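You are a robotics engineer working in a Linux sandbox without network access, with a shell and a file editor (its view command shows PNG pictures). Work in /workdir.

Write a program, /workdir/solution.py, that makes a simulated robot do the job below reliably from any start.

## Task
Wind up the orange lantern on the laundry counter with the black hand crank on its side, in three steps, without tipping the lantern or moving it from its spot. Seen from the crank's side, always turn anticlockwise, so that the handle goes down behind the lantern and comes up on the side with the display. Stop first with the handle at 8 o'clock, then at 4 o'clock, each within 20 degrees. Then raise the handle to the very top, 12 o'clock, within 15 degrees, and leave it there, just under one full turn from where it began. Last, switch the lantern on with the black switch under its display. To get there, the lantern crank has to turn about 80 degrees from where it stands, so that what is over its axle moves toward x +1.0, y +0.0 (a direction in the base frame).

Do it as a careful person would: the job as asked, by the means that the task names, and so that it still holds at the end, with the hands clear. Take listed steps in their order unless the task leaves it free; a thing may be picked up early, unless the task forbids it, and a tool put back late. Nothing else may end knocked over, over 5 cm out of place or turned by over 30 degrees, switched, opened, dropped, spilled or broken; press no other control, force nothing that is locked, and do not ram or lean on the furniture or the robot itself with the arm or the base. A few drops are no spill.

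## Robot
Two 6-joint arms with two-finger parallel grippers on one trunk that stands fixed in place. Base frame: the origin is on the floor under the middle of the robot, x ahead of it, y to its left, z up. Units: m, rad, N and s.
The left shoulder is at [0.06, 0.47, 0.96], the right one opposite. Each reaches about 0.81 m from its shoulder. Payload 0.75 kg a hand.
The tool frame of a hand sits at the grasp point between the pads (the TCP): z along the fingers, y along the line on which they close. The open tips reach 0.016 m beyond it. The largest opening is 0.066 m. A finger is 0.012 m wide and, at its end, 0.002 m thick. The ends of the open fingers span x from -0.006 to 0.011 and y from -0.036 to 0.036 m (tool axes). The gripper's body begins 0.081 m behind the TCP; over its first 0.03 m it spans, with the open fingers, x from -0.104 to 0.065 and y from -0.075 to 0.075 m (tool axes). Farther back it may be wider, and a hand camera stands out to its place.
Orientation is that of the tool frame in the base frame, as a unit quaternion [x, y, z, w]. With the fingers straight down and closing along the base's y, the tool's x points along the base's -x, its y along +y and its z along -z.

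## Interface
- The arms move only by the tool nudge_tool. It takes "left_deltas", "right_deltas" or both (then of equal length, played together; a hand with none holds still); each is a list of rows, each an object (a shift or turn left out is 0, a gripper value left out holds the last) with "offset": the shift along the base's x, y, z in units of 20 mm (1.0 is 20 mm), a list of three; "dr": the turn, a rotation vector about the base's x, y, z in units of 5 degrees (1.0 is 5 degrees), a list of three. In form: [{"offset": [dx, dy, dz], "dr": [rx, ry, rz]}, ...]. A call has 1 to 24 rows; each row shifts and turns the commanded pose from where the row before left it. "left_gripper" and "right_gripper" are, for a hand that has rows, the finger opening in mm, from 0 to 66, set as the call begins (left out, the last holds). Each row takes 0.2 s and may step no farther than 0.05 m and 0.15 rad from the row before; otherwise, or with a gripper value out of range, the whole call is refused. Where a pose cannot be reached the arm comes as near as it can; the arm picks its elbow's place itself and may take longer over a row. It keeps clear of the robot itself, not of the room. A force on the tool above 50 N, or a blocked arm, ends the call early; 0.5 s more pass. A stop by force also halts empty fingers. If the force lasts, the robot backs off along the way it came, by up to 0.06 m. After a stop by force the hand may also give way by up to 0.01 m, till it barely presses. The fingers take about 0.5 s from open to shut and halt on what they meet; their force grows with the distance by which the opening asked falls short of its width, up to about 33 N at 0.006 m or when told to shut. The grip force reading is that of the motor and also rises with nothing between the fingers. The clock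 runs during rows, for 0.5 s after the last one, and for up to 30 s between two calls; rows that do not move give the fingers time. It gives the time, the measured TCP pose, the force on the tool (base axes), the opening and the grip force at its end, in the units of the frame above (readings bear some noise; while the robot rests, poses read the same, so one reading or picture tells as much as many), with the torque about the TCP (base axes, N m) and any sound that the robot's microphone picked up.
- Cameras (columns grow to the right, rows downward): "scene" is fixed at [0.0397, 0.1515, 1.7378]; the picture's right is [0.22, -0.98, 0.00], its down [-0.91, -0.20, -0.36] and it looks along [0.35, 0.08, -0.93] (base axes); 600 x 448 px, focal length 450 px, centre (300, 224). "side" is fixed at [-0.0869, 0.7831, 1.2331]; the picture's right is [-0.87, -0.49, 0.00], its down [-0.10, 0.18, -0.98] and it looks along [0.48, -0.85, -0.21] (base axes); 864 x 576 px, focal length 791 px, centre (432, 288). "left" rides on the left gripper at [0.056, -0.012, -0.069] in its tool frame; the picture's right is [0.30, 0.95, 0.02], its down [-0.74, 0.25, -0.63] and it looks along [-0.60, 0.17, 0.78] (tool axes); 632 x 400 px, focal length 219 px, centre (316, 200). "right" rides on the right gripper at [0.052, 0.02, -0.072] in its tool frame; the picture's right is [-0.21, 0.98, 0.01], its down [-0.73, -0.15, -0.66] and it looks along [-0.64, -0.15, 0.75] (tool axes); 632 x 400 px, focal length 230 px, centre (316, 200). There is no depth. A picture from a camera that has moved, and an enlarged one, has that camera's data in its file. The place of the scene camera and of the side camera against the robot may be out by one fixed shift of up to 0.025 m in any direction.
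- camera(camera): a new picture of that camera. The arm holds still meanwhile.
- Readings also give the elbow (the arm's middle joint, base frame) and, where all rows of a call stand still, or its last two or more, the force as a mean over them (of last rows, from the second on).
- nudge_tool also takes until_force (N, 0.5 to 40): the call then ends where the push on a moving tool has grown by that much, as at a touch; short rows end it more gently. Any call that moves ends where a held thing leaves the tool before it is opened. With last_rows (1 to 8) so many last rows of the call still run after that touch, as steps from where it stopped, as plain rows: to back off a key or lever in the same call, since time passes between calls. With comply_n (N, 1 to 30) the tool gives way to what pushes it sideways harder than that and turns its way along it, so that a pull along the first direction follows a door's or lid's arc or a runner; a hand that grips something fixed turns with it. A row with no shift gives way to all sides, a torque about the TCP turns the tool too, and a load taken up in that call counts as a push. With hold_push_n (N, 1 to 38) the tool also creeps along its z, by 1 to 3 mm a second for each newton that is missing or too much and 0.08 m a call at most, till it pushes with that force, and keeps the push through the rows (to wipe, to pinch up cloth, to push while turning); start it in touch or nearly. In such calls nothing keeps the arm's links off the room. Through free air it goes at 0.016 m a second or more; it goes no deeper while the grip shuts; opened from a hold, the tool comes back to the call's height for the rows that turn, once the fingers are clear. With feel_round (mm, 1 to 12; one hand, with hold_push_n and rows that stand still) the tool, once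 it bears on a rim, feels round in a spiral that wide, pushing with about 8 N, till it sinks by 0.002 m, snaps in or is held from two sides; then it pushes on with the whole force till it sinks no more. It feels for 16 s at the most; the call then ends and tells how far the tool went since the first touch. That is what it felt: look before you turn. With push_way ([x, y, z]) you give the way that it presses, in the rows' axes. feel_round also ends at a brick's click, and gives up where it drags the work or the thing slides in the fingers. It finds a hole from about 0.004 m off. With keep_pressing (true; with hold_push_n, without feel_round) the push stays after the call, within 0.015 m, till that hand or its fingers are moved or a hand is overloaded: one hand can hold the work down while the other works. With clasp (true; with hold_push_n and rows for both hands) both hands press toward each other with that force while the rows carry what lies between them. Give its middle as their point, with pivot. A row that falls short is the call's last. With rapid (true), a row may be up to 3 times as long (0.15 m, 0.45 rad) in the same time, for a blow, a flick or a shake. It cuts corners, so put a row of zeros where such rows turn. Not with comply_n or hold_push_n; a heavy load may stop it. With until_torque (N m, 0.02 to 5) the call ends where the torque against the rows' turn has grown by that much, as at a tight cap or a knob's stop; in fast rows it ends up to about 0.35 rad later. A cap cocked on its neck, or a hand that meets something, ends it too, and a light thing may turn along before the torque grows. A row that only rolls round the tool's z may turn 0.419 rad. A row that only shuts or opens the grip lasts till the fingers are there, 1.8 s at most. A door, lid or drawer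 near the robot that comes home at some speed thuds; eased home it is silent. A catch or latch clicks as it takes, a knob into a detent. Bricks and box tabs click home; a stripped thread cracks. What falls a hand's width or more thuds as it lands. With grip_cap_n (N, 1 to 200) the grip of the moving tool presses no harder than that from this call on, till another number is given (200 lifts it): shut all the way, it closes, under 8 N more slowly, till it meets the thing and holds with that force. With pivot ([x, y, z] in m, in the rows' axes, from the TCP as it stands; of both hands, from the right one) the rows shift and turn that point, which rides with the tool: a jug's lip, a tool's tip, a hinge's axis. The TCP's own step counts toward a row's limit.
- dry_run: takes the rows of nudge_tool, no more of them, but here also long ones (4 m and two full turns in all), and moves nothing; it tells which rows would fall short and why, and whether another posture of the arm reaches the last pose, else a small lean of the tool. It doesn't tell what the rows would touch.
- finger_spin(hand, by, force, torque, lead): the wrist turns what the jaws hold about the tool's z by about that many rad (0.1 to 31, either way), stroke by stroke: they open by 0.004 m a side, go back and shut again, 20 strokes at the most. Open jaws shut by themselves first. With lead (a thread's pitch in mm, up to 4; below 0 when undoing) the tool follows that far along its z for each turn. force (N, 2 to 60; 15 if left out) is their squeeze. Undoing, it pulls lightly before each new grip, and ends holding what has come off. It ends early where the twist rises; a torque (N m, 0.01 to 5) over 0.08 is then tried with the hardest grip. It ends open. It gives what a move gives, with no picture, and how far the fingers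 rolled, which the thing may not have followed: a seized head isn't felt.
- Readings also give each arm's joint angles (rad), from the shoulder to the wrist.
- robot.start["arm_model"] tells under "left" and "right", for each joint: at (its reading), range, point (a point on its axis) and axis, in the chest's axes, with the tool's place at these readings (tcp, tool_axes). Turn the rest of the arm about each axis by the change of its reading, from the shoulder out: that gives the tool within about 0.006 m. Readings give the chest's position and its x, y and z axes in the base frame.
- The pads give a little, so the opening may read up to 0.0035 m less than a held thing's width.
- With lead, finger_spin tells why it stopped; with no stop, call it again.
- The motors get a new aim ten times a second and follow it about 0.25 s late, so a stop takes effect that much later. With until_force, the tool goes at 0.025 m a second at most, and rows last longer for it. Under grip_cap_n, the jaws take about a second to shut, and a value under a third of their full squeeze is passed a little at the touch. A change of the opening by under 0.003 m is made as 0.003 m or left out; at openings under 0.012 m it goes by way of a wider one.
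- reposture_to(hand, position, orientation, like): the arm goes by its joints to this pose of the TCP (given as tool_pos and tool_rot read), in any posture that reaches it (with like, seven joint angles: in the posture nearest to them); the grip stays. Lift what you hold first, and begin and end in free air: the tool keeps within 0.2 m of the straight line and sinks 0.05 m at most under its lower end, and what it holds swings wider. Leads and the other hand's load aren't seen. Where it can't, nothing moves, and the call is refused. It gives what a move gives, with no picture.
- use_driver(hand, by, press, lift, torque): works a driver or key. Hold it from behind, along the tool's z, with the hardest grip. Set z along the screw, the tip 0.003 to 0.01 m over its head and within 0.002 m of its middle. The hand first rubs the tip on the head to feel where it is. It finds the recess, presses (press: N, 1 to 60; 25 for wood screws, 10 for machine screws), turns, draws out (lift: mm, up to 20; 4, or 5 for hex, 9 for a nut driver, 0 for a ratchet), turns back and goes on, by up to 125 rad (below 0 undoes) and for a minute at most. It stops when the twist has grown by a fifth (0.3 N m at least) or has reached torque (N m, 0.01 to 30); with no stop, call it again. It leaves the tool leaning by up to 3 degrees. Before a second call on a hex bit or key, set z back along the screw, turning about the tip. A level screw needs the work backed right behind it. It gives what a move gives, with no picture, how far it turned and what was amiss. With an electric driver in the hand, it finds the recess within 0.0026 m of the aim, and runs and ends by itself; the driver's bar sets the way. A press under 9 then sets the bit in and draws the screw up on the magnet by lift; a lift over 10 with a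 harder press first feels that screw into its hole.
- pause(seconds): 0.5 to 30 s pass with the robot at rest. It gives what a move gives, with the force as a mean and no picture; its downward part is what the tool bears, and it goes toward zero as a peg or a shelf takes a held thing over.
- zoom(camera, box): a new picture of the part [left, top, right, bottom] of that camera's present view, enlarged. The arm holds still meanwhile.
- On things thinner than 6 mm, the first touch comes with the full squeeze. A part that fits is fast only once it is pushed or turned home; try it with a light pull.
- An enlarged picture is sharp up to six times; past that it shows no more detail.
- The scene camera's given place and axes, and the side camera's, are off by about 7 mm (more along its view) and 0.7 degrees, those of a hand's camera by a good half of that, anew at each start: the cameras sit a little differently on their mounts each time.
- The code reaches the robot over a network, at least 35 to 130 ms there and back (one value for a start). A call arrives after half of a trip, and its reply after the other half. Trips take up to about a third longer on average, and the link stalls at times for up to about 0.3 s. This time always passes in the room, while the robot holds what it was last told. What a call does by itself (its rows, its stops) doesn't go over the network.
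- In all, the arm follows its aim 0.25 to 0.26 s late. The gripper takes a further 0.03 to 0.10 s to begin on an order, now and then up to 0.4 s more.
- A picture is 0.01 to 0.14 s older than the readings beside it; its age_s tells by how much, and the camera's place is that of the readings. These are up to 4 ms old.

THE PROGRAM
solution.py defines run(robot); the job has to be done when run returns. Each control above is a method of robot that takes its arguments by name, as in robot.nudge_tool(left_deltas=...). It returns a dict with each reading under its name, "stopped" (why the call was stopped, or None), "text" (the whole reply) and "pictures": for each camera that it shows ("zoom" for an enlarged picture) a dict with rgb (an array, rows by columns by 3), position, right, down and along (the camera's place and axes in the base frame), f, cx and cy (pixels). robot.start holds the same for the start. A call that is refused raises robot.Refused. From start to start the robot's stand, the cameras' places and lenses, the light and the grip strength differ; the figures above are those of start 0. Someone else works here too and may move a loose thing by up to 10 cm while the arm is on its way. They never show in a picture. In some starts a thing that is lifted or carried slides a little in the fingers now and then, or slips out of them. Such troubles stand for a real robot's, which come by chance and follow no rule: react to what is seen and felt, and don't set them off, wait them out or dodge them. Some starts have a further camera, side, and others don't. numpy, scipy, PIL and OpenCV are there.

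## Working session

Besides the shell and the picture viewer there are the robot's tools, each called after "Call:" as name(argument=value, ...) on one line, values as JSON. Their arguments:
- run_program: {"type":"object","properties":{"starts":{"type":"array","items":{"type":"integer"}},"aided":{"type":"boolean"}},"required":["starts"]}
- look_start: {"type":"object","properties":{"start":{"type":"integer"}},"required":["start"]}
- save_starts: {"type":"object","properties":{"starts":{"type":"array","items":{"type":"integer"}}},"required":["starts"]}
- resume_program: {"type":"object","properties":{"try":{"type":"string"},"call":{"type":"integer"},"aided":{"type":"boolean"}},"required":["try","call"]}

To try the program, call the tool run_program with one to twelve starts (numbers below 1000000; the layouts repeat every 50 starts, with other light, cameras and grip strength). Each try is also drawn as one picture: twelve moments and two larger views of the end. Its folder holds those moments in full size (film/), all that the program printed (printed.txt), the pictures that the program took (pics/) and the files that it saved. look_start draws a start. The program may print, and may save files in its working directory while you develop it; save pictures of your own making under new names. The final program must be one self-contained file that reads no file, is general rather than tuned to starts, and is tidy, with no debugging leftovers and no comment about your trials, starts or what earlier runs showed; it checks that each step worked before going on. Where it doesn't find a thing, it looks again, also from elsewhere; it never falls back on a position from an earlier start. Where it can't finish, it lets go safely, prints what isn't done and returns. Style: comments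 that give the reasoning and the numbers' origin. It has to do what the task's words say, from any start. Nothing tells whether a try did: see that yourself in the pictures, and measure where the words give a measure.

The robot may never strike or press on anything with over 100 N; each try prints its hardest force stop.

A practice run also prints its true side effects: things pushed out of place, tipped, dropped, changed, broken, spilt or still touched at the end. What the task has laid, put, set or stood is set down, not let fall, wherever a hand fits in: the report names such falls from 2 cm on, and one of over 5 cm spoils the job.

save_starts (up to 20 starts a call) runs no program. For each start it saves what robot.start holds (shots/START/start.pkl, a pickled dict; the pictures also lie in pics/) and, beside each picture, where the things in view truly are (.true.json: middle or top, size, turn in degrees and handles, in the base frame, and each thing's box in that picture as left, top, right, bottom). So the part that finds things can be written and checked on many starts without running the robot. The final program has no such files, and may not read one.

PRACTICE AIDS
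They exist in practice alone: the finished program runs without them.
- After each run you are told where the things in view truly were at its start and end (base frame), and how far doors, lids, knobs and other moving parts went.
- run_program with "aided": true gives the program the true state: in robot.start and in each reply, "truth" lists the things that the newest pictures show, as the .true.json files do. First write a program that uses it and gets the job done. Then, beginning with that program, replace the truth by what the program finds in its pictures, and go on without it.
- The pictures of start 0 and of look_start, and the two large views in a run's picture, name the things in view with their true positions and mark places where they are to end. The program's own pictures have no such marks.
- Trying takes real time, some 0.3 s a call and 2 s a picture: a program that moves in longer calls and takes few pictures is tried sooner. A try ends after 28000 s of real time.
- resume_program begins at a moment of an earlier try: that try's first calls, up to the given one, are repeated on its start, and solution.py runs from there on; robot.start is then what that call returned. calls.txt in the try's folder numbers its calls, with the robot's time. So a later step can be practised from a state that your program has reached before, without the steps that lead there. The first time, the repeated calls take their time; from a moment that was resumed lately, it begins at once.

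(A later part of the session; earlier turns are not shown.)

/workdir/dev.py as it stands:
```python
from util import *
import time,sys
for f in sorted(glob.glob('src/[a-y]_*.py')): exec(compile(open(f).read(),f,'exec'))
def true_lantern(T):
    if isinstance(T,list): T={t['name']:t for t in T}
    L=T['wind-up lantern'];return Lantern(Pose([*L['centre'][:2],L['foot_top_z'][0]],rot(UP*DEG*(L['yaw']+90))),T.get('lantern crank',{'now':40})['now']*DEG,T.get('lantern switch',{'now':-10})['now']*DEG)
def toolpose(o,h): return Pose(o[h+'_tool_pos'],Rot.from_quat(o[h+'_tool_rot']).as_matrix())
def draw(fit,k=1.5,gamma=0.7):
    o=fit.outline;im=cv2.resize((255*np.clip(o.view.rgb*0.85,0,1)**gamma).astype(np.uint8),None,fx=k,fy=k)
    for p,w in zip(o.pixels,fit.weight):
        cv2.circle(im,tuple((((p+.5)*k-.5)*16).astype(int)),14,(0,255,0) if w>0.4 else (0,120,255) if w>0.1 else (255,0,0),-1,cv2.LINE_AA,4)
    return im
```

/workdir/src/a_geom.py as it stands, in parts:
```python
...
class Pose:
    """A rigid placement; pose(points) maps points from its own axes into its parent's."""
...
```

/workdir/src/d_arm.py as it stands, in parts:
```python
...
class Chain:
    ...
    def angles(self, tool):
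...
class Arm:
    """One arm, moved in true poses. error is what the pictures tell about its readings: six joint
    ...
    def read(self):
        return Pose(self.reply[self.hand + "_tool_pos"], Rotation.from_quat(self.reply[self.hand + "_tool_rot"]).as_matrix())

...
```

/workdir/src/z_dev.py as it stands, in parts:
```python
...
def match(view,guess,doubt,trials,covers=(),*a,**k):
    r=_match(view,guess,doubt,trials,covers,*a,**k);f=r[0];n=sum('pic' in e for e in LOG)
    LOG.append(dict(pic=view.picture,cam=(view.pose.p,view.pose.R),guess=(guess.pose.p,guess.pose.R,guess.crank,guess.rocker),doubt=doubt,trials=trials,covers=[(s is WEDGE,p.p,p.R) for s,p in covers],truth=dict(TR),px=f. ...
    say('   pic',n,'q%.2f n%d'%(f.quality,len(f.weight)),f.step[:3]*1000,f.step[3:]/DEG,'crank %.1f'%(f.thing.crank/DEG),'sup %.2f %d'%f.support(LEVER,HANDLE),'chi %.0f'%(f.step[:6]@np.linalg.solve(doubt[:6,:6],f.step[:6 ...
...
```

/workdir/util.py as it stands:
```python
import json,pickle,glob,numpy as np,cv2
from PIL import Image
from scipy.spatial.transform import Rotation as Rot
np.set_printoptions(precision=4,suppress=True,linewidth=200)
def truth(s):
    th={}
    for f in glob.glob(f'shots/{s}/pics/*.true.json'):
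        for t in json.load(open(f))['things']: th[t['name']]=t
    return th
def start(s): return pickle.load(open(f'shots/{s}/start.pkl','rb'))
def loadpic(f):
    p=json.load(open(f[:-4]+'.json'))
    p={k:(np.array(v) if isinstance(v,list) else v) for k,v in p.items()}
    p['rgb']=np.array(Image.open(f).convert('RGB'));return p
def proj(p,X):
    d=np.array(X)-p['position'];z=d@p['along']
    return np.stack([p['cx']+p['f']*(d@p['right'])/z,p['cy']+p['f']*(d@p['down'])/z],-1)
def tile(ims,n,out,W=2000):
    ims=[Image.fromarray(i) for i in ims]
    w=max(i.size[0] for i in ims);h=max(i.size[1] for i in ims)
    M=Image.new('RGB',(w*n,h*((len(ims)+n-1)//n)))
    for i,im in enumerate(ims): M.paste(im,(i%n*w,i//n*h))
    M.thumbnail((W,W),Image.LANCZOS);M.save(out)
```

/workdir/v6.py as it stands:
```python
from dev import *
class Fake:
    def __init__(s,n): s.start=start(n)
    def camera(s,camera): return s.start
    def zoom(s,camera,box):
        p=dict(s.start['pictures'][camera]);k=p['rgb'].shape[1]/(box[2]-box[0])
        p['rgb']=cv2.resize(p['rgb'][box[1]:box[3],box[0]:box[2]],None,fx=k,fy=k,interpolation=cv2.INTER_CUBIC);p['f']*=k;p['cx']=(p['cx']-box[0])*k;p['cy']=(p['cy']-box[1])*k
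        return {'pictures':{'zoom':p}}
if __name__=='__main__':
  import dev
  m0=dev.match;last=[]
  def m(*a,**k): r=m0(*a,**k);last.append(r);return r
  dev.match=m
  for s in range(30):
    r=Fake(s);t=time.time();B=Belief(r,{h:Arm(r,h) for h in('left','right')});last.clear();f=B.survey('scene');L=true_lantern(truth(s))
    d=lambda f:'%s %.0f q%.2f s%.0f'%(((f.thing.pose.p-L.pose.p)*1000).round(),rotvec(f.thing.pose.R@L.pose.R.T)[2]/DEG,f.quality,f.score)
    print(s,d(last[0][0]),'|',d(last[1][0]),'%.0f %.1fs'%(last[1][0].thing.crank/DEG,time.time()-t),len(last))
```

View /workdir/runs/031_start9/film.png

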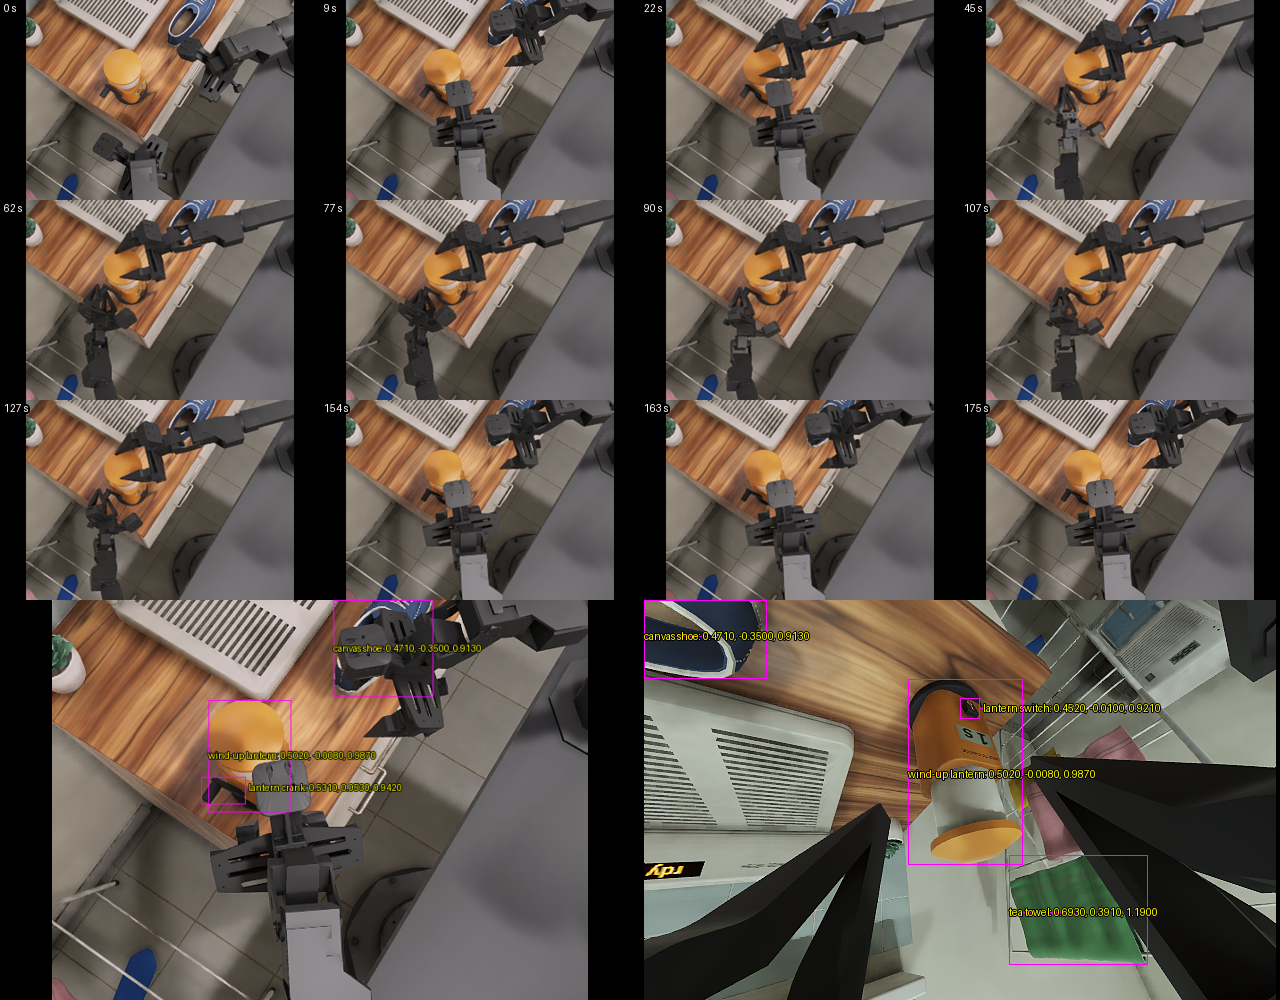

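```bash
cd /workdir && cat > k5.py <<'E'
from p1 import *
import re
d=sys.argv[1];log=pickle.load(open('runs/'+d+'/log.pkl','rb'));r=Fake(int(re.search(r'start(\d+)',d)[1])%50%30);A=Arm(r,'left');np.set_printoptions(precision=2)
for e in log:
    if e.get('hand')=='left' and float(sys.argv[2])<e['o']['time_s']<float(sys.argv[3]):
        o=e['o'];print(o['time_s'],np.array(o['left_joint angles'])[[0,1,3,4,5,6]],A.chain.angles(toolpose(o,'left'))[1:],A.chain.angles(Pose(*e['cmd']))[1:],(1000*e['lag'][e['way'],range(6)]).round().astype(int))
E
python k5.py 031_start9 66 100; python k5.py 031_start9 118 180;  grep -v ' pic' runs/031_start9/trace.txt | tail -42 | grep -v ' r [0-9]' | cut -c1-90 | tr -s ' '
```

```text
66.8 [0.61 0.57 1.72 2.86 0.64 1.86] [ 0.76  1.52 -2.86  0.63 -1.86] [ 0.76  1.52 -2.86  0.64 -1.86] [-2  8  2  5 -5 -2]
68.7 [0.61 0.57 1.72 2.85 0.64 1.87] [ 0.77  1.52 -2.85  0.64 -1.87] [ 0.76  1.52 -2.85  0.64 -1.88] [ 0  8 -1  2 -5  0]
70.7 [0.61 0.57 1.72 2.84 0.64 1.87] [ 0.77  1.52 -2.84  0.63 -1.88] [ 0.76  1.52 -2.85  0.64 -1.88] [ 1  7 -2  0 -4  3]
71.9 [0.61 0.55 1.69 2.72 0.52 2.11] [ 0.74  1.5  -2.72  0.52 -2.12] [ 0.74  1.49 -2.72  0.5  -2.12] [-3 36 10  0  0  3]
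73.1 [0.6  0.53 1.65 2.48 0.39 2.46] [ 0.73  1.45 -2.48  0.39 -2.46] [ 0.72  1.46 -2.47  0.38 -2.47] [-3 36 10  0  0  3]
74.8 [0.58 0.53 1.6  2.07 0.33 2.99] [ 0.73  1.4  -2.08  0.33 -2.99] [ 0.76  1.41 -2.05  0.32 -2.99] [-3  7 10  0  0  3]
76.0 [0.58 0.54 1.59 2.02 0.33 3.02] [ 0.73  1.4  -2.02  0.34 -3.02] [ 0.77  1.35 -1.65  0.34  2.81] [-3  7 10  0 -4  3]
77.2 [0.58 0.54 1.61 2.12 0.34 2.96] [ 0.73  1.42 -2.12  0.34 -2.96] [ 0.77  1.36 -1.72  0.34  2.89] [-3  7 10  0 -4  3]
78.6 [0.59 0.54 1.66 2.42 0.37 2.61] [ 0.74  1.46 -2.42  0.37 -2.61] [ 0.71  1.41 -2.12  0.34 -2.96] [-3  7 10  0 -4  3]
80.0 [0.59 0.54 1.66 2.43 0.38 2.6 ] [ 0.74  1.46 -2.43  0.38 -2.6 ] [ 0.71  1.41 -2.12  0.34 -2.96] [-3  7 10  0 -4  3]
84.3 [0.57 0.62 1.73 2.68 0.79 1.98] [ 0.82  1.53 -2.68  0.79 -1.99] [ 0.79  1.51 -2.58  0.7  -2.13] [-3  7 -2  4 -4 -3]
86.3 [0.56 0.62 1.73 2.65 0.79 2.  ] [ 0.82  1.53 -2.65  0.79 -2.  ] [ 0.77  1.5  -2.57  0.7  -2.14] [-6 36 10  0  0  3]
87.3 [0.56 0.62 1.72 2.63 0.76 2.02] [ 0.82  1.53 -2.63  0.77 -2.02] [ 0.75  1.48 -2.53  0.67 -2.17] [ -4  47  25 -36  36  37]
88.3 [0.56 0.62 1.71 2.62 0.74 2.02] [ 0.81  1.51 -2.62  0.75 -2.02] [ 0.75  1.47 -2.52  0.65 -2.19] [ -3  55  35 -50  50  51]
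89.3 [0.56 0.61 1.71 2.62 0.74 2.03] [ 0.81  1.51 -2.62  0.74 -2.03] [ 0.74  1.47 -2.51  0.65 -2.19] [ -2  58  39 -56  56  56]
90.3 [0.56 0.61 1.71 2.62 0.74 2.03] [ 0.81  1.51 -2.62  0.74 -2.03] [ 0.74  1.47 -2.51  0.64 -2.19] [ -2  59  39 -58  58  59]
91.8 [0.56 0.61 1.7  2.61 0.73 2.04] [ 0.81  1.51 -2.61  0.73 -2.04] [ 0.74  1.47 -2.51  0.64 -2.19] [ -1  60  39 -59  59  59]
93.3 [0.56 0.6  1.7  2.58 0.67 2.14] [ 0.8   1.5  -2.58  0.67 -2.14] [ 0.75  1.47 -2.44  0.57 -2.33] [ -1  60  39 -59  59  59]
94.5 [0.56 0.58 1.69 2.52 0.61 2.26] [ 0.78  1.49 -2.52  0.61 -2.26] [ 0.75  1.45 -2.35  0.52 -2.48] [ -1  60  39 -59  59  59]
95.7 [0.56 0.57 1.68 2.46 0.56 2.38] [ 0.77  1.48 -2.47  0.56 -2.38] [ 0.75  1.44 -2.25  0.48 -2.64] [ -1  60  39 -59  59  59]
96.8 [0.56 0.57 1.66 2.38 0.52 2.52] [ 0.76  1.47 -2.37  0.52 -2.53] [ 0.76  1.42 -2.13  0.45 -2.81] [ -1  60  39 -59  59  59]
98.0 [0.56 0.56 1.65 2.29 0.48 2.65] [ 0.76  1.46 -2.3   0.48 -2.65] [ 0.76  1.41 -2.01  0.44 -2.98] [ -1  60  39 -59  59  59]
99.4 [0.57 0.56 1.68 2.47 0.49 2.43] [ 0.76  1.48 -2.47  0.49 -2.43] [ 0.72  1.43 -2.25  0.44 -2.7 ] [ -1  60  39 -59  59  59]
119.1 [0.59 0.56 1.68 2.49 0.43 2.43] [ 0.75  1.49 -2.49  0.43 -2.44] [ 0.74  1.44 -2.2   0.36 -2.77] [ -1  60  36 -60  60  60]
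120.2 [0.59 0.56 1.69 2.5  0.43 2.41] [ 0.75  1.49 -2.5   0.44 -2.41] [ 0.74  1.45 -2.23  0.37 -2.72] [ -1  60  36 -60  60  60]
121.7 [0.6  0.56 1.7  2.64 0.45 2.22] [ 0.75  1.51 -2.63  0.45 -2.22] [ 0.71  1.46 -2.44  0.38 -2.46] [ -1  60  36 -60  60  60]
123.0 [0.6  0.56 1.7  2.66 0.46 2.19] [ 0.75  1.51 -2.67  0.46 -2.19] [ 0.71  1.46 -2.44  0.38 -2.46] [ -1  60  36 -60  60  60]
130.3 [0.51 0.48 1.85 2.62 0.58 2.12] [ 0.68  1.65 -2.62  0.58 -2.12] [ 0.62  1.62 -2.48  0.49 -2.32] [ -1  60  19 -60  50  60]
143.9 [ 0.9   0.12  1.29 -0.15  1.07  0.09] [ 0.32  1.09  0.15  1.08 -0.09] [ 0.28  1.08  0.04  1.06 -0.06] [ -6  60  36 -60  56  50]
145.3 [ 0.93  0.12  1.27 -0.3   1.04  0.16] [ 0.32  1.07  0.3   1.05 -0.16] [ 0.28  1.06  0.2   1.02 -0.14] [ -6  60  36 -60  56  50]
147.4 [ 0.91  0.12  1.28 -0.14  1.08  0.09] [ 0.32  1.08  0.14  1.08 -0.09] [ 0.31  1.09  0.03  1.06 -0.06] [ -3  31  26 -50  56  50]
157.8 [ 0.93  0.12  1.28 -0.15  1.09  0.09] [ 0.32  1.08  0.15  1.09 -0.1 ] [ 0.31  1.08  0.03  1.07 -0.06] [ -3  31  26 -50  56  50]
159.2 [ 0.96  0.12  1.26 -0.31  1.06  0.17] [ 0.32  1.06  0.31  1.06 -0.17] [ 0.27  1.05  0.2   1.03 -0.15] [ -3  31  26 -50  56  50]
161.2 [ 0.92  0.12  1.28 -0.14  1.08  0.09] [ 0.32  1.08  0.14  1.08 -0.09] [ 0.31  1.08  0.03  1.07 -0.06] [ -3  31  26 -50  56  50]
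168.1 [ 0.92  0.12  1.28 -0.14  1.08  0.09] [ 0.32  1.08  0.14  1.08 -0.09] [ 0.31  1.08  0.03  1.07 -0.06] [ -3  31  26 -50  56  50]
169.7 [ 0.95  0.12  1.25 -0.29  1.05  0.15] [ 0.32  1.06  0.29  1.05 -0.15] [ 0.27  1.05  0.2   1.02 -0.14] [ -3  31  26 -50  56  50]
171.8 [ 0.92  0.12  1.27 -0.14  1.09  0.09] [ 0.32  1.08  0.14  1.09 -0.09] [ 0.31  1.08  0.03  1.07 -0.06] [ -3  31  26 -50  56  50]
108.4 l 2 err [ 2.7 -0.8 8.2] [ 0.3 -4.5 0.3] F [-13 7 4] w 0.04 || crank 104.6 sw 
109.4 l 2 err [ 2.6 -0.6 8. ] [ 0.4 -4.4 0.2] F [-13 7 3] w 0.04 || crank 104.6 sw 
110.4 l 2 err [4.6 1. 8.2] [ 0.3 -4.6 0.6] F [-10 6 4] w 0.04 || crank 104.6 sw -10
111.4 l 2 err [4.6 1. 8.3] [ 0.3 -4.6 0.6] F [-8 6 5] w 0.04 || crank 104.6 sw -10.0 
113.0 l 4 {'left_gripper': 0} err [3.9 0.4 1.1] [ 1.1 -4. 0.3] F [-5 3 0] w 0.0149 || 
114.2 l 3 err [1.9 0.1 6.3] [ 0.4 -4.2 0.8] F [0 0 0] w 0.0146 || crank 103.0 sw -10.0 d
115.4 l 3 err [1. 0.2 3.6] [ 0.7 -4.1 1.4] F [-1 1 0] w 0.0146 || crank 106.3 sw -10.
116.6 l 3 err [1.1 0.6 3.8] [ 1. -4.6 1.6] F [ 2 -2 0] w 0.0146 || crank 110.1 sw -10.
117.9 l 3 err [1.2 0.2 3. ] [ 1.1 -4.8 1.9] F [ 2 -1 0] w 0.0146 || crank 113.4 sw -10.
119.1 l 3 err [1.2 0.5 2.5] [ 0.9 -4.5 1.9] F [ 2 -2 3] w 0.0146 || crank 113.8 sw -10.
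120.2 l 3 err [1. 0.8 1.8] [ 1.2 -4.2 1.7] F [1 3 2] w 0.0143 || crank 114.6 sw -10.0 d
121.7 l 4 err [1.2 1.6 2.3] [ 2.6 -8.2 2.4] F [ 7 -9 1] w 0.0143 || crank 114.6 sw -10.
123.0 l 3 {'left_gripper': 40.0} err [4.5 3.9 4.8] [ 2.3 -9. 3.1] F [ 8 -6 -3] w 0.0403 
# sweep q0.59 crank 115.1 sup 0.46 106 || crank 114.5 sw -10.0 d[-3 2] yaw +1 tilt 0
# stop 115.06349329252343 || crank 114.5 sw -10.0 d[-3 2] yaw +1 tilt 0
STROKE 42/42:42 e0 False
130.3 l 8 err [1. 0.6 4.9] [ 1. -4.5 -0. ] F [ 14 -10 -7] w 0.0403 || crank 114.5 sw -
143.9 l 49 err [15.7 3.6 27.9] [ 0.1 -8.8 2.8] F [ 1 -1 -8] w 0.0403 || crank 114.6 sw 
# TROUBLE the left arm was held up on its way
145.3 l 4 err [28.9 4.9 48.2] [ 0.6 -16.1 5.5] F [ 5 -5 -1] w 0.0403 || crank 114.6 s
147.4 l 7 err [11.6 -0.3 33. ] [-0.8 -8.7 2.4] F [ 0 -1 4] w 0.0403 || crank 114.6 sw -
157.8 l 7 err [10.2 -0. 29.8] [-0.3 -8.7 2.6] F [-5 5 -2] w 0.0403 || crank 114.6 sw -
# TROUBLE the left arm was held up on its way
159.2 l 4 err [22.8 2. 48.6] [ 0.4 -16.1 5.3] F [ 1 -2 -6] w 0.0403 || crank 114.6 s
161.2 l 7 err [11.1 0.1 31.8] [-0.7 -8.8 2.4] F [ 2 -3 5] w 0.0403 || crank 114.6 sw -
168.1 l 7 err [11.6 0.3 31.6] [-0.7 -8.8 2.4] F [0 0 4] w 0.0403 || crank 114.6 sw -10.
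# TROUBLE the left arm was held up on its way
169.7 l 4 err [25.6 3.2 51.4] [ -0. -16.2 4.9] F [ 2 0 -6] w 0.0403 || crank 114.6 s
171.8 l 7 err [11.4 0.9 30.8] [-0.5 -8.6 2.5] F [-4 4 0] w 0.0403 || crank 114.6 sw -
```

```bash
cd /workdir && python - <<'E'
from dev import *
log=pickle.load(open('runs/031_start9/log.pkl','rb'))
for e in log:
    if e.get('hand')=='left' and e['o']['time_s'] in(76.0,): print(e['o']['text']); print(e['o'].keys())
# distribution of free-move residuals
import re
rows=[]
for f in glob.glob('runs/0[23][0189]_start*/trace.txt'):
    if 'start9' in f or '02' in f and not('028' in f or '029' in f): continue
    L=open(f).read().split('\n')
    for i,l in enumerate(L):
        m=re.match(r' *[\d.]+ (l|r) (\d+)  err \[(.*?)\] \[(.*?)\].* w ([\d.]+)',l)
        if m and float(m[5])>0.03: rows.append((np.linalg.norm(np.array(m[3].split(),float)),np.linalg.norm(np.array(m[4].split(),float)),f[5:17],l[:14]))
print(np.percentile([r[0] for r in rows],[50,90,99]),np.percentile([r[1] for r in rows],[50,90,99]))
for r in sorted(rows,key=lambda r:-r[1])[:12]: print(r)
E
grep -n '' runs/031_start9/calls.txt | sed -n '38,44p' | cut -c1-250
```

```text
time_s: 76.0
left_tool_pos: [0.5586, 0.0735, 0.9538]
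left_tool_rot: [0.696, 0.451, 0.051, 0.556]
left_contact_force: [-1.3, -3.0, 11.3]
left_ft_torque: [0.53, -0.14, 0.28]
left_opening: 0.0146
left_finger_force: 30.8
left_joint angles: [0.579, 0.536, 0.0, 1.592, 2.023, 0.333, 3.023]
left_elbow: [0.231, 0.358, 1.1879]
right_tool_pos: [0.4955, -0.0052, 1.1087]
right_tool_rot: [-0.323, 0.752, 0.223, 0.529]
right_contact_force: [-1.4, -1.6, 29.7]
right_ft_torque: [0.59, -0.17, 0.36]
right_opening: 0.066
right_finger_force: 0.2
right_joint angles: [0.824, 0.328, 0.0, 1.403, -0.099, 0.188, 0.098]
right_elbow: [0.164, -0.358, 1.2249]
left joints allow a turn about the tool's z of: [6.109, 0.0]
chest position: [-0.0004, -0.0002, 0.9598]
chest axes: [[1.0, 0.0, 0.0006], [0.0, 1.0, 0.0001], [-0.0006, -0.0001, 1.0]]
dict_keys(['stopped', 'text', 'time_s', 'left_tool_pos', 'left_tool_rot', 'left_contact_force', 'left_ft_torque', 'left_opening', 'left_finger_force', 'left_joint angles', 'left_elbow', 'right_tool_pos', 'right_tool_rot', 'right_contact_force', 'right_ft_torque', 'right_opening', 'right_finger_force', 'right_joint angles', 'right_elbow', "left joints allow a turn about the tool's z of", 'chest position', 'chest axes', 'truth'])
[ 2.0905  6.6431 25.5516] [0.4795 1.3671 4.4928]
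(np.float64(114.78584407495552), np.float64(32.79039493510257), '030_start2/t', '232.5 l 27  er')
(np.float64(116.56007035001309), np.float64(32.69174207655505), '030_start2/t', '233.9 l 4  err')
(np.float64(126.9580245593007), np.float64(12.760094043540589), '030_start2/t', '182.9 l 31  er')
(np.float64(128.24741712798743), np.float64(12.39112585683803), '030_start2/t', '184.3 l 4  err')
(np.float64(29.32524509701496), np.float64(6.26258732474047), '029_start2/t', '281.7 l 4  err')
(np.float64(28.139296366469434), np.float64(6.2008063991709985), '029_start2/t', '235.4 l 4  err')
(np.float64(25.093624688354613), np.float64(4.850773134253961), '029_start2/t', '234.0 l 24  er')
(np.float64(25.908685802255583), np.float64(4.282522621072771), '029_start2/t', '280.2 l 22  er')
(np.float64(25.34186259926448), np.float64(3.6619666847201113), '029_start2/t', '243.1 l 24  er')
(np.float64(14.782083750270122), np.float64(2.906888370749727), '031_start12/', '256.4 l 10  er')
(np.float64(9.932774033471212), np.float64(2.694438717061496), '028_start3/t', ' 18.6 l 4  err')
(np.float64(7.619711280619496), np.float64(2.5612496949731396), '029_start2/t', '254.9 r 5  err')
38:38 70.7 s nudge_tool
39:39 71.9 s nudge_tool
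40:40 73.1 s nudge_tool
41:41 74.8 s nudge_tool
42:42 76.0 s nudge_tool
43:43 77.2 s nudge_tool
44:44 78.6 s nudge_tool
```

```bash
cd /workdir && python - <<'E'
from v6 import *
r=Fake(0);A={h:Arm(r,h) for h in('left','right')};R={h:[] for h in A}
for f in sorted(glob.glob('runs/03[01]_start*/log.pkl')+glob.glob('runs/029*/log.pkl')):
    if 'start9' in f or 'start2/' in f: continue
    prev={};rows=[]
    for e in pickle.load(open(f,'rb')):
        h=e.get('hand')
        if not h: continue
        p=prev.get(h)
        if p is not None and not np.allclose(p['lag'],e['lag']):
            c=A[h].chain;x=c.angles(toolpose(p['o'],h))-c.angles(Pose(*p['cmd']));R[h].append(x);rows.append(x)
        prev[h]=e
    print(f[5:17],(np.min(rows,0)*1000).round(),(np.max(rows,0)*1000).round())
E
```

```text
029_start0/l [ -6.   0. -15. -21. -16. -44.] [ 8. 51. 20. 47. 20. 27.]
029_start10/ [ -4.  -4.  -3. -29. -10. -24.] [ 9. 51. 22. 26. 11. 27.]
029_start16/ [ -5.  -1.  -9. -11. -11. -45.] [ 5. 48. 20. 41.  9. 13.]
029_start20/ [ -4.   1. -22.  -9. -12. -57.] [10. 67. 21. 56. 14. 14.]
029_start3/l [ -6.  -2.  -9.  -9. -12. -51.] [ 8. 56. 24. 50. 19. 19.]
030_start25/ [ -7.  -1. -14. -19. -13. -78.] [ 5. 55. 28. 80. 15. 14.]
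030_start26/ [ -8.   1. -16. -14. -17. -35.] [ 6. 67. 27. 35.  7. 11.]
030_start3/l [ -5.  -2.  -6. -10.  -7. -51.] [ 6. 54. 24. 50. 16. 18.]
030_start6/l [ -5.  -1. -16. -19. -14. -62.] [ 3. 58. 14. 61. 12. 18.]
031_start12/ [ -8. -59. -11. -12. -61. -54.] [  9.  51. 162.  53.  12.  65.]
031_start15/ [ -5.   1. -10. -10. -16. -11.] [ 9. 49. 28. 12. 12. 17.]
031_start22/ [ -4.   3.  -7. -17. -13. -30.] [ 4. 59. 29. 24.  9. 18.]
031_start23/ [ -6.   5.  -9.  -7. -13. -31.] [10. 53. 15. 29. 11.  9.]
031_start27/ [ -6.   0. -23.  -5.  -9. -51.] [ 7. 59. 21. 49. 12. 11.]
031_start4/l [ -4.  -0. -13. -11. -10. -41.] [ 7. 53. 16. 39. 12.  7.]
031_start7/l [ -3.  -1.  -9. -10. -15. -38.] [ 8. 50. 21. 40. 11.  9.]
```

```bash
cd /workdir && wc -l src/*.py && cat src/a_geom.py src/d_arm.py
```

```text
   66 src/a_geom.py
  106 src/b_shapes.py
  217 src/c_vision.py
  153 src/d_arm.py
  103 src/e_belief.py
  231 src/f_plan.py
  218 src/g_job.py
   48 src/z_dev.py
 1142 total
from functools import lru_cache
from itertools import product

import cv2
import numpy as np
from scipy.linalg import block_diag
from scipy.optimize import least_squares
from scipy.spatial import ConvexHull
from scipy.spatial.distance import cdist
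from scipy.spatial.transform import Rotation

EX, EY, UP = np.eye(3)
DEG = np.pi / 180

# 8, 4 and 12 o'clock as crank angles. The last is a little short of the top, where the crank's travel ends.
STOPS = 120 * DEG, 240 * DEG, 356 * DEG


def rot(vector):
    return cv2.Rodrigues(np.asarray(vector, float))[0]


def rotvec(matrix):
    return Rotation.from_matrix(matrix).as_rotvec()


def unit(v):
    return v / np.linalg.norm(v)


def variances(*deviations):
    return np.diag(np.square(np.hstack(deviations)))


class Trouble(Exception):
    """A step could not be done."""


class Pose:
    """A rigid placement; pose(points) maps points from its own axes into its parent's."""

    def __init__(self, p=(0, 0, 0), R=np.eye(3)):
        self.p, self.R = np.array(p, float), np.array(R, float)

    def __call__(self, points):
        return np.asarray(points) @ self.R.T + self.p

    def __matmul__(self, other):
        return Pose(self(other.p), self.R @ other.R)

    def inv(self):
        return Pose(-self.R.T @ self.p, self.R.T)

    def shifted(self, by):
        return Pose(self.p + by, self.R)

    def backed(self, distance):
        """A tool pose drawn back along its fingers."""
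        return self.shifted(-distance * self.R[:, 2])

    def toward(self, other, share):
        turn = rot(share * rotvec(other.R @ self.R.T))
        return Pose(self.p + share * (other.p - self.p), turn @ self.R)

    def gap(self, other):
        return np.linalg.norm(other.p - self.p), np.linalg.norm(rotvec(other.R @ self.R.T))


# ---------------------------------------------------------------- arms

class Chain:
    """An arm as waist, shoulder and elbow with a ball wrist; its sizes come from the arm model."""

    AXES = UP, EY, EY, UP, EY, UP
    STIFFNESS = np.array([190, 210, 380, 80, 120, 12])  # N m/rad: motor torque read over lag behind the aim

    def __init__(self, start, hand, tool):
        model = start["arm_model"][hand]
        joints = [0, 1, 3, 4, 5, 6]  # the model's third joint is fixed
        shoulder, elbow, wrist = np.array(model["point"])[[1, 3, 5]]
        self.lengths = np.linalg.norm(np.diff([shoulder, elbow, wrist, model["tcp"]], axis=0), axis=1)
        self.shoulder = start["chest position"] + shoulder @ np.array(start["chest axes"])
        self.limits = np.array(model["range"])[joints]
        # Here shoulder and elbow count from the straight arm, which is not where they read zero.
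        self.limits[1:3] += (self.angles(tool) - np.array(model["at"])[joints])[1:3, None]

    def spare_reach(self, tool):
        return self.lengths[:2].sum() - np.linalg.norm(tool.backed(self.lengths[2]).p - self.shoulder)

    def angles(self, tool):
        upper, fore, hand = self.lengths
        wrist = tool.backed(hand).p - self.shoulder
        waist = np.arctan2(wrist[1], wrist[0])
        elbow = np.arccos(np.clip((wrist @ wrist - upper ** 2 - fore ** 2) / (2 * upper * fore), -1, 1))
        shoulder = np.arctan2(np.hypot(*wrist[:2]), wrist[2]) - np.arctan2(fore * np.sin(elbow), upper + fore * np.cos(elbow))
        R = (rot(waist * UP) @ rot((shoulder + elbow) * EY)).T @ tool.R
        return np.array([waist, shoulder, elbow, np.arctan2(R[1, 2], R[0, 2]),
                         np.arccos(np.clip(R[2, 2], -1, 1)), np.arctan2(R[2, 1], -R[2, 0])])

    def frames(self, angles):
        """Each joint's frame, and last the tool's."""
        frames, (upper, fore, hand) = [Pose(self.shoulder)], self.lengths
        for angle, axis, length in zip(angles, self.AXES, (0, 0, upper, fore, 0, 0)):
            frames.append(frames[-1] @ Pose(length * UP, rot(angle * axis)))
        return frames[1:] + [frames[-1] @ Pose(hand * UP)]

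    def tool(self, angles):
        return self.frames(angles)[-1]

    def leverage(self, angles):
        """The matrix from the force and the torque that the tool gives to the torques in the joints."""
        *joints, tool = self.frames(angles)
        axes = np.array([joint.R @ axis for joint, axis in zip(joints, self.AXES)])
        return np.hstack([np.cross(axes, [tool.p - joint.p for joint in joints]), axes])


class Arm:
    """One arm, moved in true poses. error is what the pictures tell about its readings: six joint
    offsets, then the tool's shift and turn twice over (a lasting part and the play of the moment)."""

    def __init__(self, robot, hand):
        self.robot, self.hand, self.reply = robot, hand, robot.start
        self.reading = self.read()
        self.chain = Chain(robot.start, hand, self.reading)
        # Rows count from the commanded pose, under which the resting arm has sagged by about 7 mm.
        self.aim = self.chain.tool(self.chain.angles(self.reading) - [0, 0.013, 0.007, 0, -0.003, 0])
        self.error, self.sounds = np.zeros(18), ""
        # A joint's friction leaves it off its aim (lag, rad) and shows in the force reading (drag, N m).
        # Row 0 holds after turning back, row 1 after turning on. Each free move measures them anew.
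        self.lag = np.array([[3, 36, 18, 5, 5, 6], [-2, 3, 2, -1, -5, 1]]) / 1000
        self.drag = np.array([[-0.6, -3.0, -1.9, -0.25, -0.3, 0], [0.4, 2.2, 1.8, 0.25, 0.3, 0]])
        self.way, self.sliding = np.zeros(6, int), np.zeros(6, bool)

    def read(self):
        return Pose(self.reply[self.hand + "_tool_pos"], Rotation.from_quat(self.reply[self.hand + "_tool_rot"]).as_matrix())

    @property
    def opening(self):
        return self.reply[self.hand + "_opening"]

    @staticmethod
    def mount(error):
        return Pose(error[6:9] + error[12:15], rot(error[9:12] + error[15:]))

    def pose(self, change=0):
        error = self.error + change
        return self.chain.tool(self.chain.angles(self.reading) + error[:6]) @ self.mount(error)

    def angles_to_read(self, pose):
        return self.chain.angles(pose @ self.mount(self.error).inv()) - self.error[:6]

    def send(self, aims, **options):
        """Commands one row for each aim. False where the robot ended the move by itself."""
        for first in range(0, len(aims), 24):
            rows = []
            for aim in aims[first:first + 24]:
                rows.append({"offset": ((aim.p - self.aim.p) / 0.02).tolist(),
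                             "dr": (rotvec(aim.R @ self.aim.R.T) / (5 * DEG)).tolist()})
                self.aim = aim
            self.reply = self.robot.nudge_tool(**{self.hand + "_deltas": rows}, **options)
            self.reading = self.read()
            self.sounds += str(self.reply.get("heard", ""))
            if self.reply["stopped"] or any(words in self.reply["text"] for words in ("now the measured", "out of reach")):
                self.aim = self.reading
                return False
        return True

    def grip(self, opening, rows=3):
        self.send([self.aim] * rows, **{self.hand + "_gripper": 1000 * opening})

    def follow(self, path, speed=0.1, loads=None):
        """Moves through true poses at up to speed (m/s), each joint aimed ahead by its friction. In
        contact, the path begins where the tool is, and loads gives a force and a torque for each pose."""
        aims, before = [self.aim], self.angles_to_read(path[0] if loads else self.pose())
        began = self.chain.angles(self.reading)
        for index in range(bool(loads), len(path)):
            angles = self.angles_to_read(path[index])
            turning = abs(angles - before) > (0.0005 if loads else 0.004)
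            self.way, before = np.where(turning, angles > before, self.way), np.where(turning, angles, before)
            strain = self.chain.leverage(angles) @ loads[index] / Chain.STIFFNESS if loads else 0
            last, aim = aims[-1], self.chain.tool(angles + strain - self.lag[self.way, range(6)])
            shift, turn = last.gap(aim)
            count = int(max(shift / (0.2 * speed), turn / min(0.14, 2 * speed))) + 1
            aims += [last.toward(aim, (k + 1) / count) for k in range(count)]
        if not self.send(aims[1:] + ([] if loads else aims[-1:])):
            return False
        angles = self.chain.angles(self.reading)
        self.sliding = (angles - began) * (2 * self.way - 1) > 0.008
        if loads:
            return True
        if self.pose().gap(path[-1])[0] > 0.018:  # twice what friction explains
            return False
        now = self.way, range(6)
        self.lag[now] += 0.6 * (np.clip(angles - self.chain.angles(self.aim), -0.06, 0.06) - self.lag[now])
        if self.sliding[1:3].all():
            spread = np.linalg.inv(self.chain.leverage(angles))[:3, :3]
            self.drag[self.way[:3], range(3)] += 0.3 * np.clip(np.linalg.solve(spread, self.force()[0]), -1, 1)
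        return True

    def force(self):
        """The force that the tool gives, and its covariance. A joint's friction is known
        to about a quarter while the joint slides, and not at all while it sticks."""
        spread = np.linalg.inv(self.chain.leverage(self.chain.angles(self.reading)))[:3]
        friction = self.drag[self.way, range(6)]
        doubt = variances(np.where(self.sliding, 0.25, 1) * friction)
        return -spread @ friction - self.reply[self.hand + "_contact_force"], spread @ doubt @ spread.T

    def settle(self, pose, within=0.003):
        """Short corrections in free air until the tool is at the pose."""
        for _ in range(5):
            shift, turn = self.pose().gap(pose)
            if shift < within and turn < 2 * DEG:
                return
            self.follow([pose], speed=0.06)

    def relax(self):
        """Takes the push off, so that the hand stays where it is when it lets go."""
        aim = self.chain.tool(self.chain.angles(self.reading) - self.lag.mean(0))
        self.send([self.aim.toward(aim, share) for share in (0.25, 0.5, 0.75, 1)])
```

```bash
cd /workdir && cat src/g_job.py
```

```text
# ---------------------------------------------------------------- the job

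class Job:
    def __init__(self, robot):
        self.robot = robot
        self.worker, self.holder = self.arms = Arm(robot, "left"), Arm(robot, "right")
        self.belief = Belief(robot, {arm.hand: arm for arm in self.arms})
        self.plan, self.spot = None, None
        self.stops, self.switched = list(STOPS), False
        # With the joints' friction on top, 27 N stays just under the 50 N at which the robot stops.
        self.weight = 27.0

    @property
    def lantern(self):
        return self.belief.lantern

    def move(self, arm, path, speed):
        if not path:
            raise Trouble(f"there is no clear way for the {arm.hand} hand")
        if not arm.follow(path, speed):
            raise Trouble(f"the {arm.hand} arm was held up on its way")

    def draw_out(self, arm):
        pose = arm.pose()
        if self.plan.clearance(arm, pose, arm.opening) < 0.012:
            shift = self.plan.way_out(arm, pose)
            self.move(arm, [pose @ Pose(share * shift) for share in (0.2, 0.5, 1)], 0.06)

    def stand_back(self, arm):
        self.draw_out(arm)
        routes = (self.plan.route(arm, pose) for pose in self.plan.viewpoints(arm)[:3])
        self.move(arm, next(filter(None, routes), None), 0.15)

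    def approach(self, arm, target, shift=None):
        """Brings a hand to target(), a pose at the lantern, with a look before it goes in."""
        shift = self.plan.way_out(arm, target()) if shift is None else shift
        self.draw_out(arm)
        path = self.plan.route(arm, target() @ Pose(shift))
        if not path:
            self.stand_back(arm)
            path = self.plan.route(arm, target() @ Pose(shift))
        self.move(arm, path, 0.15)
        self.look(arm)
        self.move(arm, [target() @ Pose(share * shift) for share in (0.85, 0.6, 0.3, 0)], 0.06)

    def look(self, arm, crank=False):
        if self.belief.look(arm, crank):
            return
        say("# LOOK AGAIN")
        self.belief.loosen(0.04, 15 * DEG)
        if not self.belief.look(arm, crank):
            raise Trouble(f"the {arm.hand} camera doesn't find the lantern where it was")

    def survey(self):
        for _ in range(3):
            for camera in ("scene", "side"):
                fit = camera in self.robot.start["pictures"] and self.belief.survey(camera)
                if fit:
                    return fit
            # A hand may hide the lantern. Leaning back at the shoulder takes it up and away from the counter.
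            for arm in self.arms:
                angles = arm.chain.angles(arm.pose())
                if angles[1] > -0.5:
                    self.move(arm, [arm.chain.tool(angles + [0, -lean, lean / 2, 0, 0, 0]) for lean in (0.1, 0.2, 0.3)], 0.1)
        raise Trouble("the lantern was not found")

    def find(self):
        fit = self.survey()
        self.plan = Planner(self.belief, counter_corner(View(self.robot.start["pictures"]["scene"]), fit.thing.pose.p))
        for arm in self.arms:
            self.stand_back(arm)
        fit = self.survey()
        self.look(self.worker, crank=True)
        self.look(self.holder)
        self.plan.corner = self.plan.corner.shifted(self.lantern.pose.p - fit.thing.pose.p)

    def hold(self):
        arm, dip = self.holder, self.plan.holding_dip(self.holder)
        # The hand comes in level: from higher up, its camera would look past the cap.
        self.approach(arm, lambda: self.plan.on_cap(arm, dip).shifted(0.02 * UP), rot(-dip * EY) @ (-0.05 * UP))
        self.look(arm)
        seat = self.plan.on_cap(arm, dip)
        self.move(arm, [seat.shifted(0.01 * UP)], 0.03)
        say("# hold dip", dip / DEG, arm.chain.spare_reach(seat))
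        loads = [np.r_[-share * self.weight * UP, 0, 0, 0] for share in (0, 0.15, 0.4, 0.7, 1)]
        if not arm.follow([seat.shifted(0.01 * UP)] + [seat] * 4, 0.03, loads):
            self.weight *= 0.85
            raise Trouble("the robot stopped the hand that holds the lantern")
        say("# held", arm.reply["right_contact_force"], (arm.pose().p - seat.p) * 1000, tr())
        if arm.pose().gap(seat)[0] > 0.012:
            raise Trouble("the holding hand missed the cap")
        self.spot = self.lantern.pose

    def roll(self, span):
        arm, lantern = self.worker, self.lantern
        axle, axis, start = lantern.pose(AXLE_HEIGHT * UP), lantern.pose.R[:, 1], arm.pose()
        grip = start(PADS) - axle
        spoke = unit(grip - grip @ axis * axis)
        ways = np.column_stack([np.cross(axis, spoke), spoke, axis])
        force, turned, rolled = np.array([7.0, 0, 0]), 0.0, 0.0
        for _ in range(int(span / (5 * DEG)) + 4):
            step = min(8 * DEG, span - turned)
            path, loads = [], []
            for more in np.linspace(0, step, 4):
                R, swing = rot((rolled + 1.05 * more) * axis) @ start.R, rot((turned + more) * axis)
                path.append(Pose(axle + swing @ grip - R @ PADS, R))
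                loads.append(np.r_[swing @ ways @ force, 0.35 * axis])
            if step < 2 * DEG or (turned and self.plan.ease(arm, path[-1:], arm.opening, CRANK) < -0.003):
                break
            if not arm.follow(path, 0.05, loads):
                break
            now, aimed = arm.pose(), turned + step
            turned = np.arctan2(*(now(PADS) - axle) @ ways[:, :2])
            rolled = rotvec(now.R @ start.R.T) @ axis
            felt, doubt = arm.force()
            aside = np.linalg.solve(np.eye(3) + doubt / 4 ** 2, felt - force[0] * swing @ ways[:, 0]) @ swing @ ways
            say("      aimed %.1f turned %.1f rolled %.1f est %.1f" % (aimed / DEG, turned / DEG, rolled / DEG, (lantern.crank + turned) / DEG), "P", force, "felt", aside + [force[0], 0, 0],
                "r %.1f a %.1f" % (1000 * np.linalg.norm(np.cross(now(PADS) - axle, axis)), 1000 * (now(PADS) - axle) @ axis))
            if np.linalg.norm(now(PADS) - axle - rot(turned * axis) @ grip) > 0.005:
                break
            force = np.clip(force + np.r_[0.4 * (aimed - turned) / DEG, -0.5 * aside[1:]], [3, -6, -6], [18, 6, 6])
        return turned

    def stroke(self, goal):
        arm = self.worker
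        stroke = self.plan.stroke(arm, goal)
        path = self.plan.swivel(arm, stroke.pose(self.lantern))
        say("STROKE %.0f/%.0f:%.0f e%.0f" % (stroke.slant / DEG, stroke.roll / DEG, stroke.span / DEG, stroke.ease * 1000), bool(path))
        if path:
            self.move(arm, path, 0.06)
        else:
            self.approach(arm, lambda: stroke.pose(self.lantern))
        self.look(arm)
        arm.settle(stroke.pose(self.lantern), 0.002)
        arm.grip(0, 4)
        if not 0.012 < arm.opening < 0.023:
            raise Trouble("the fingers missed the handle")
        self.lantern.crank += self.roll(min(stroke.span, goal - self.lantern.crank))
        arm.relax()
        arm.grip(AROUND_HANDLE)
        self.belief.loosen(0.003, 2 * DEG, 15 * DEG)
        self.look(arm, crank=True)
        if self.spot.gap(self.lantern.pose)[0] > 0.015:
            raise Trouble("the lantern slips under the holding hand")

    def wind(self):
        self.worker.grip(AROUND_HANDLE)
        while self.stops:
            for _ in range(10):
                if self.lantern.crank > self.stops[0] - 5 * DEG:
                    break
                self.stroke(self.stops[0])
            else:
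                raise Trouble("the crank doesn't turn")
            say("# stop", self.lantern.crank / DEG, tr())
            self.robot.pause(seconds=2)
            self.stops.pop(0)

    def press(self, arm, target):
        """Presses the switch harder and harder until it clicks or the lantern itself begins to give way."""
        inward = self.lantern.pose.R[:, 0]
        arm.settle(target(0.007), 0.002)
        arm.sounds = ""
        for push in range(0, 19, 3):
            moved = arm.follow([target(0.007), target(-0.004)], 0.02, [np.r_[push * inward, 0, 0, 0]] * 2)
            if "click" in arm.sounds or not moved or (arm.pose().p - target(-0.007).p) @ inward > 0:
                break
        say("# pressed", push, self.lantern.pose.inv()(arm.pose()([0, 0, 0.0155])) * 1000, tr())
        arm.follow([target(0.004), target(0.012)], 0.04)
        self.switched = "click" in arm.sounds
        self.belief.loosen(0.003, 2 * DEG)

    def switch_on(self):
        arm = self.worker
        angles = self.plan.press(arm)
        say("# press", arm.hand, np.array(angles) / DEG)
        self.approach(arm, lambda: press_pose(self.lantern, *angles, 0.03))
        for rise in (0, -0.004, 0.003):
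            self.look(arm)
            arm.grip(0)
            self.move(arm, [press_pose(self.lantern, *angles, 0.012)], 0.05)
            self.look(arm)
            self.press(arm, lambda gap: press_pose(self.lantern, *angles, gap).shifted(rise * UP))
            self.move(arm, [press_pose(self.lantern, *angles, 0.03)], 0.05)
            arm.grip(AROUND_HANDLE)
            if self.switched:
                return
        raise Trouble("the switch didn't click")

    def let_go(self):
        for arm in self.arms:
            try:
                arm.relax()
                if arm.opening < AROUND_HANDLE - 0.005:
                    arm.grip(AROUND_HANDLE)
                if self.plan:
                    self.stand_back(arm)
            except (Trouble, self.robot.Refused) as trouble:
                print("While letting go:", trouble)


def run(robot):
    job = Job(robot)
    for _ in range(3):
        try:
            job.find()
            job.hold()
            job.wind()
            job.switch_on()
            return
        except (Trouble, robot.Refused) as trouble:
            say("# TROUBLE", trouble)
            print("Letting go:", trouble)
        finally:
            job.let_go()
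    print("Not done")
```

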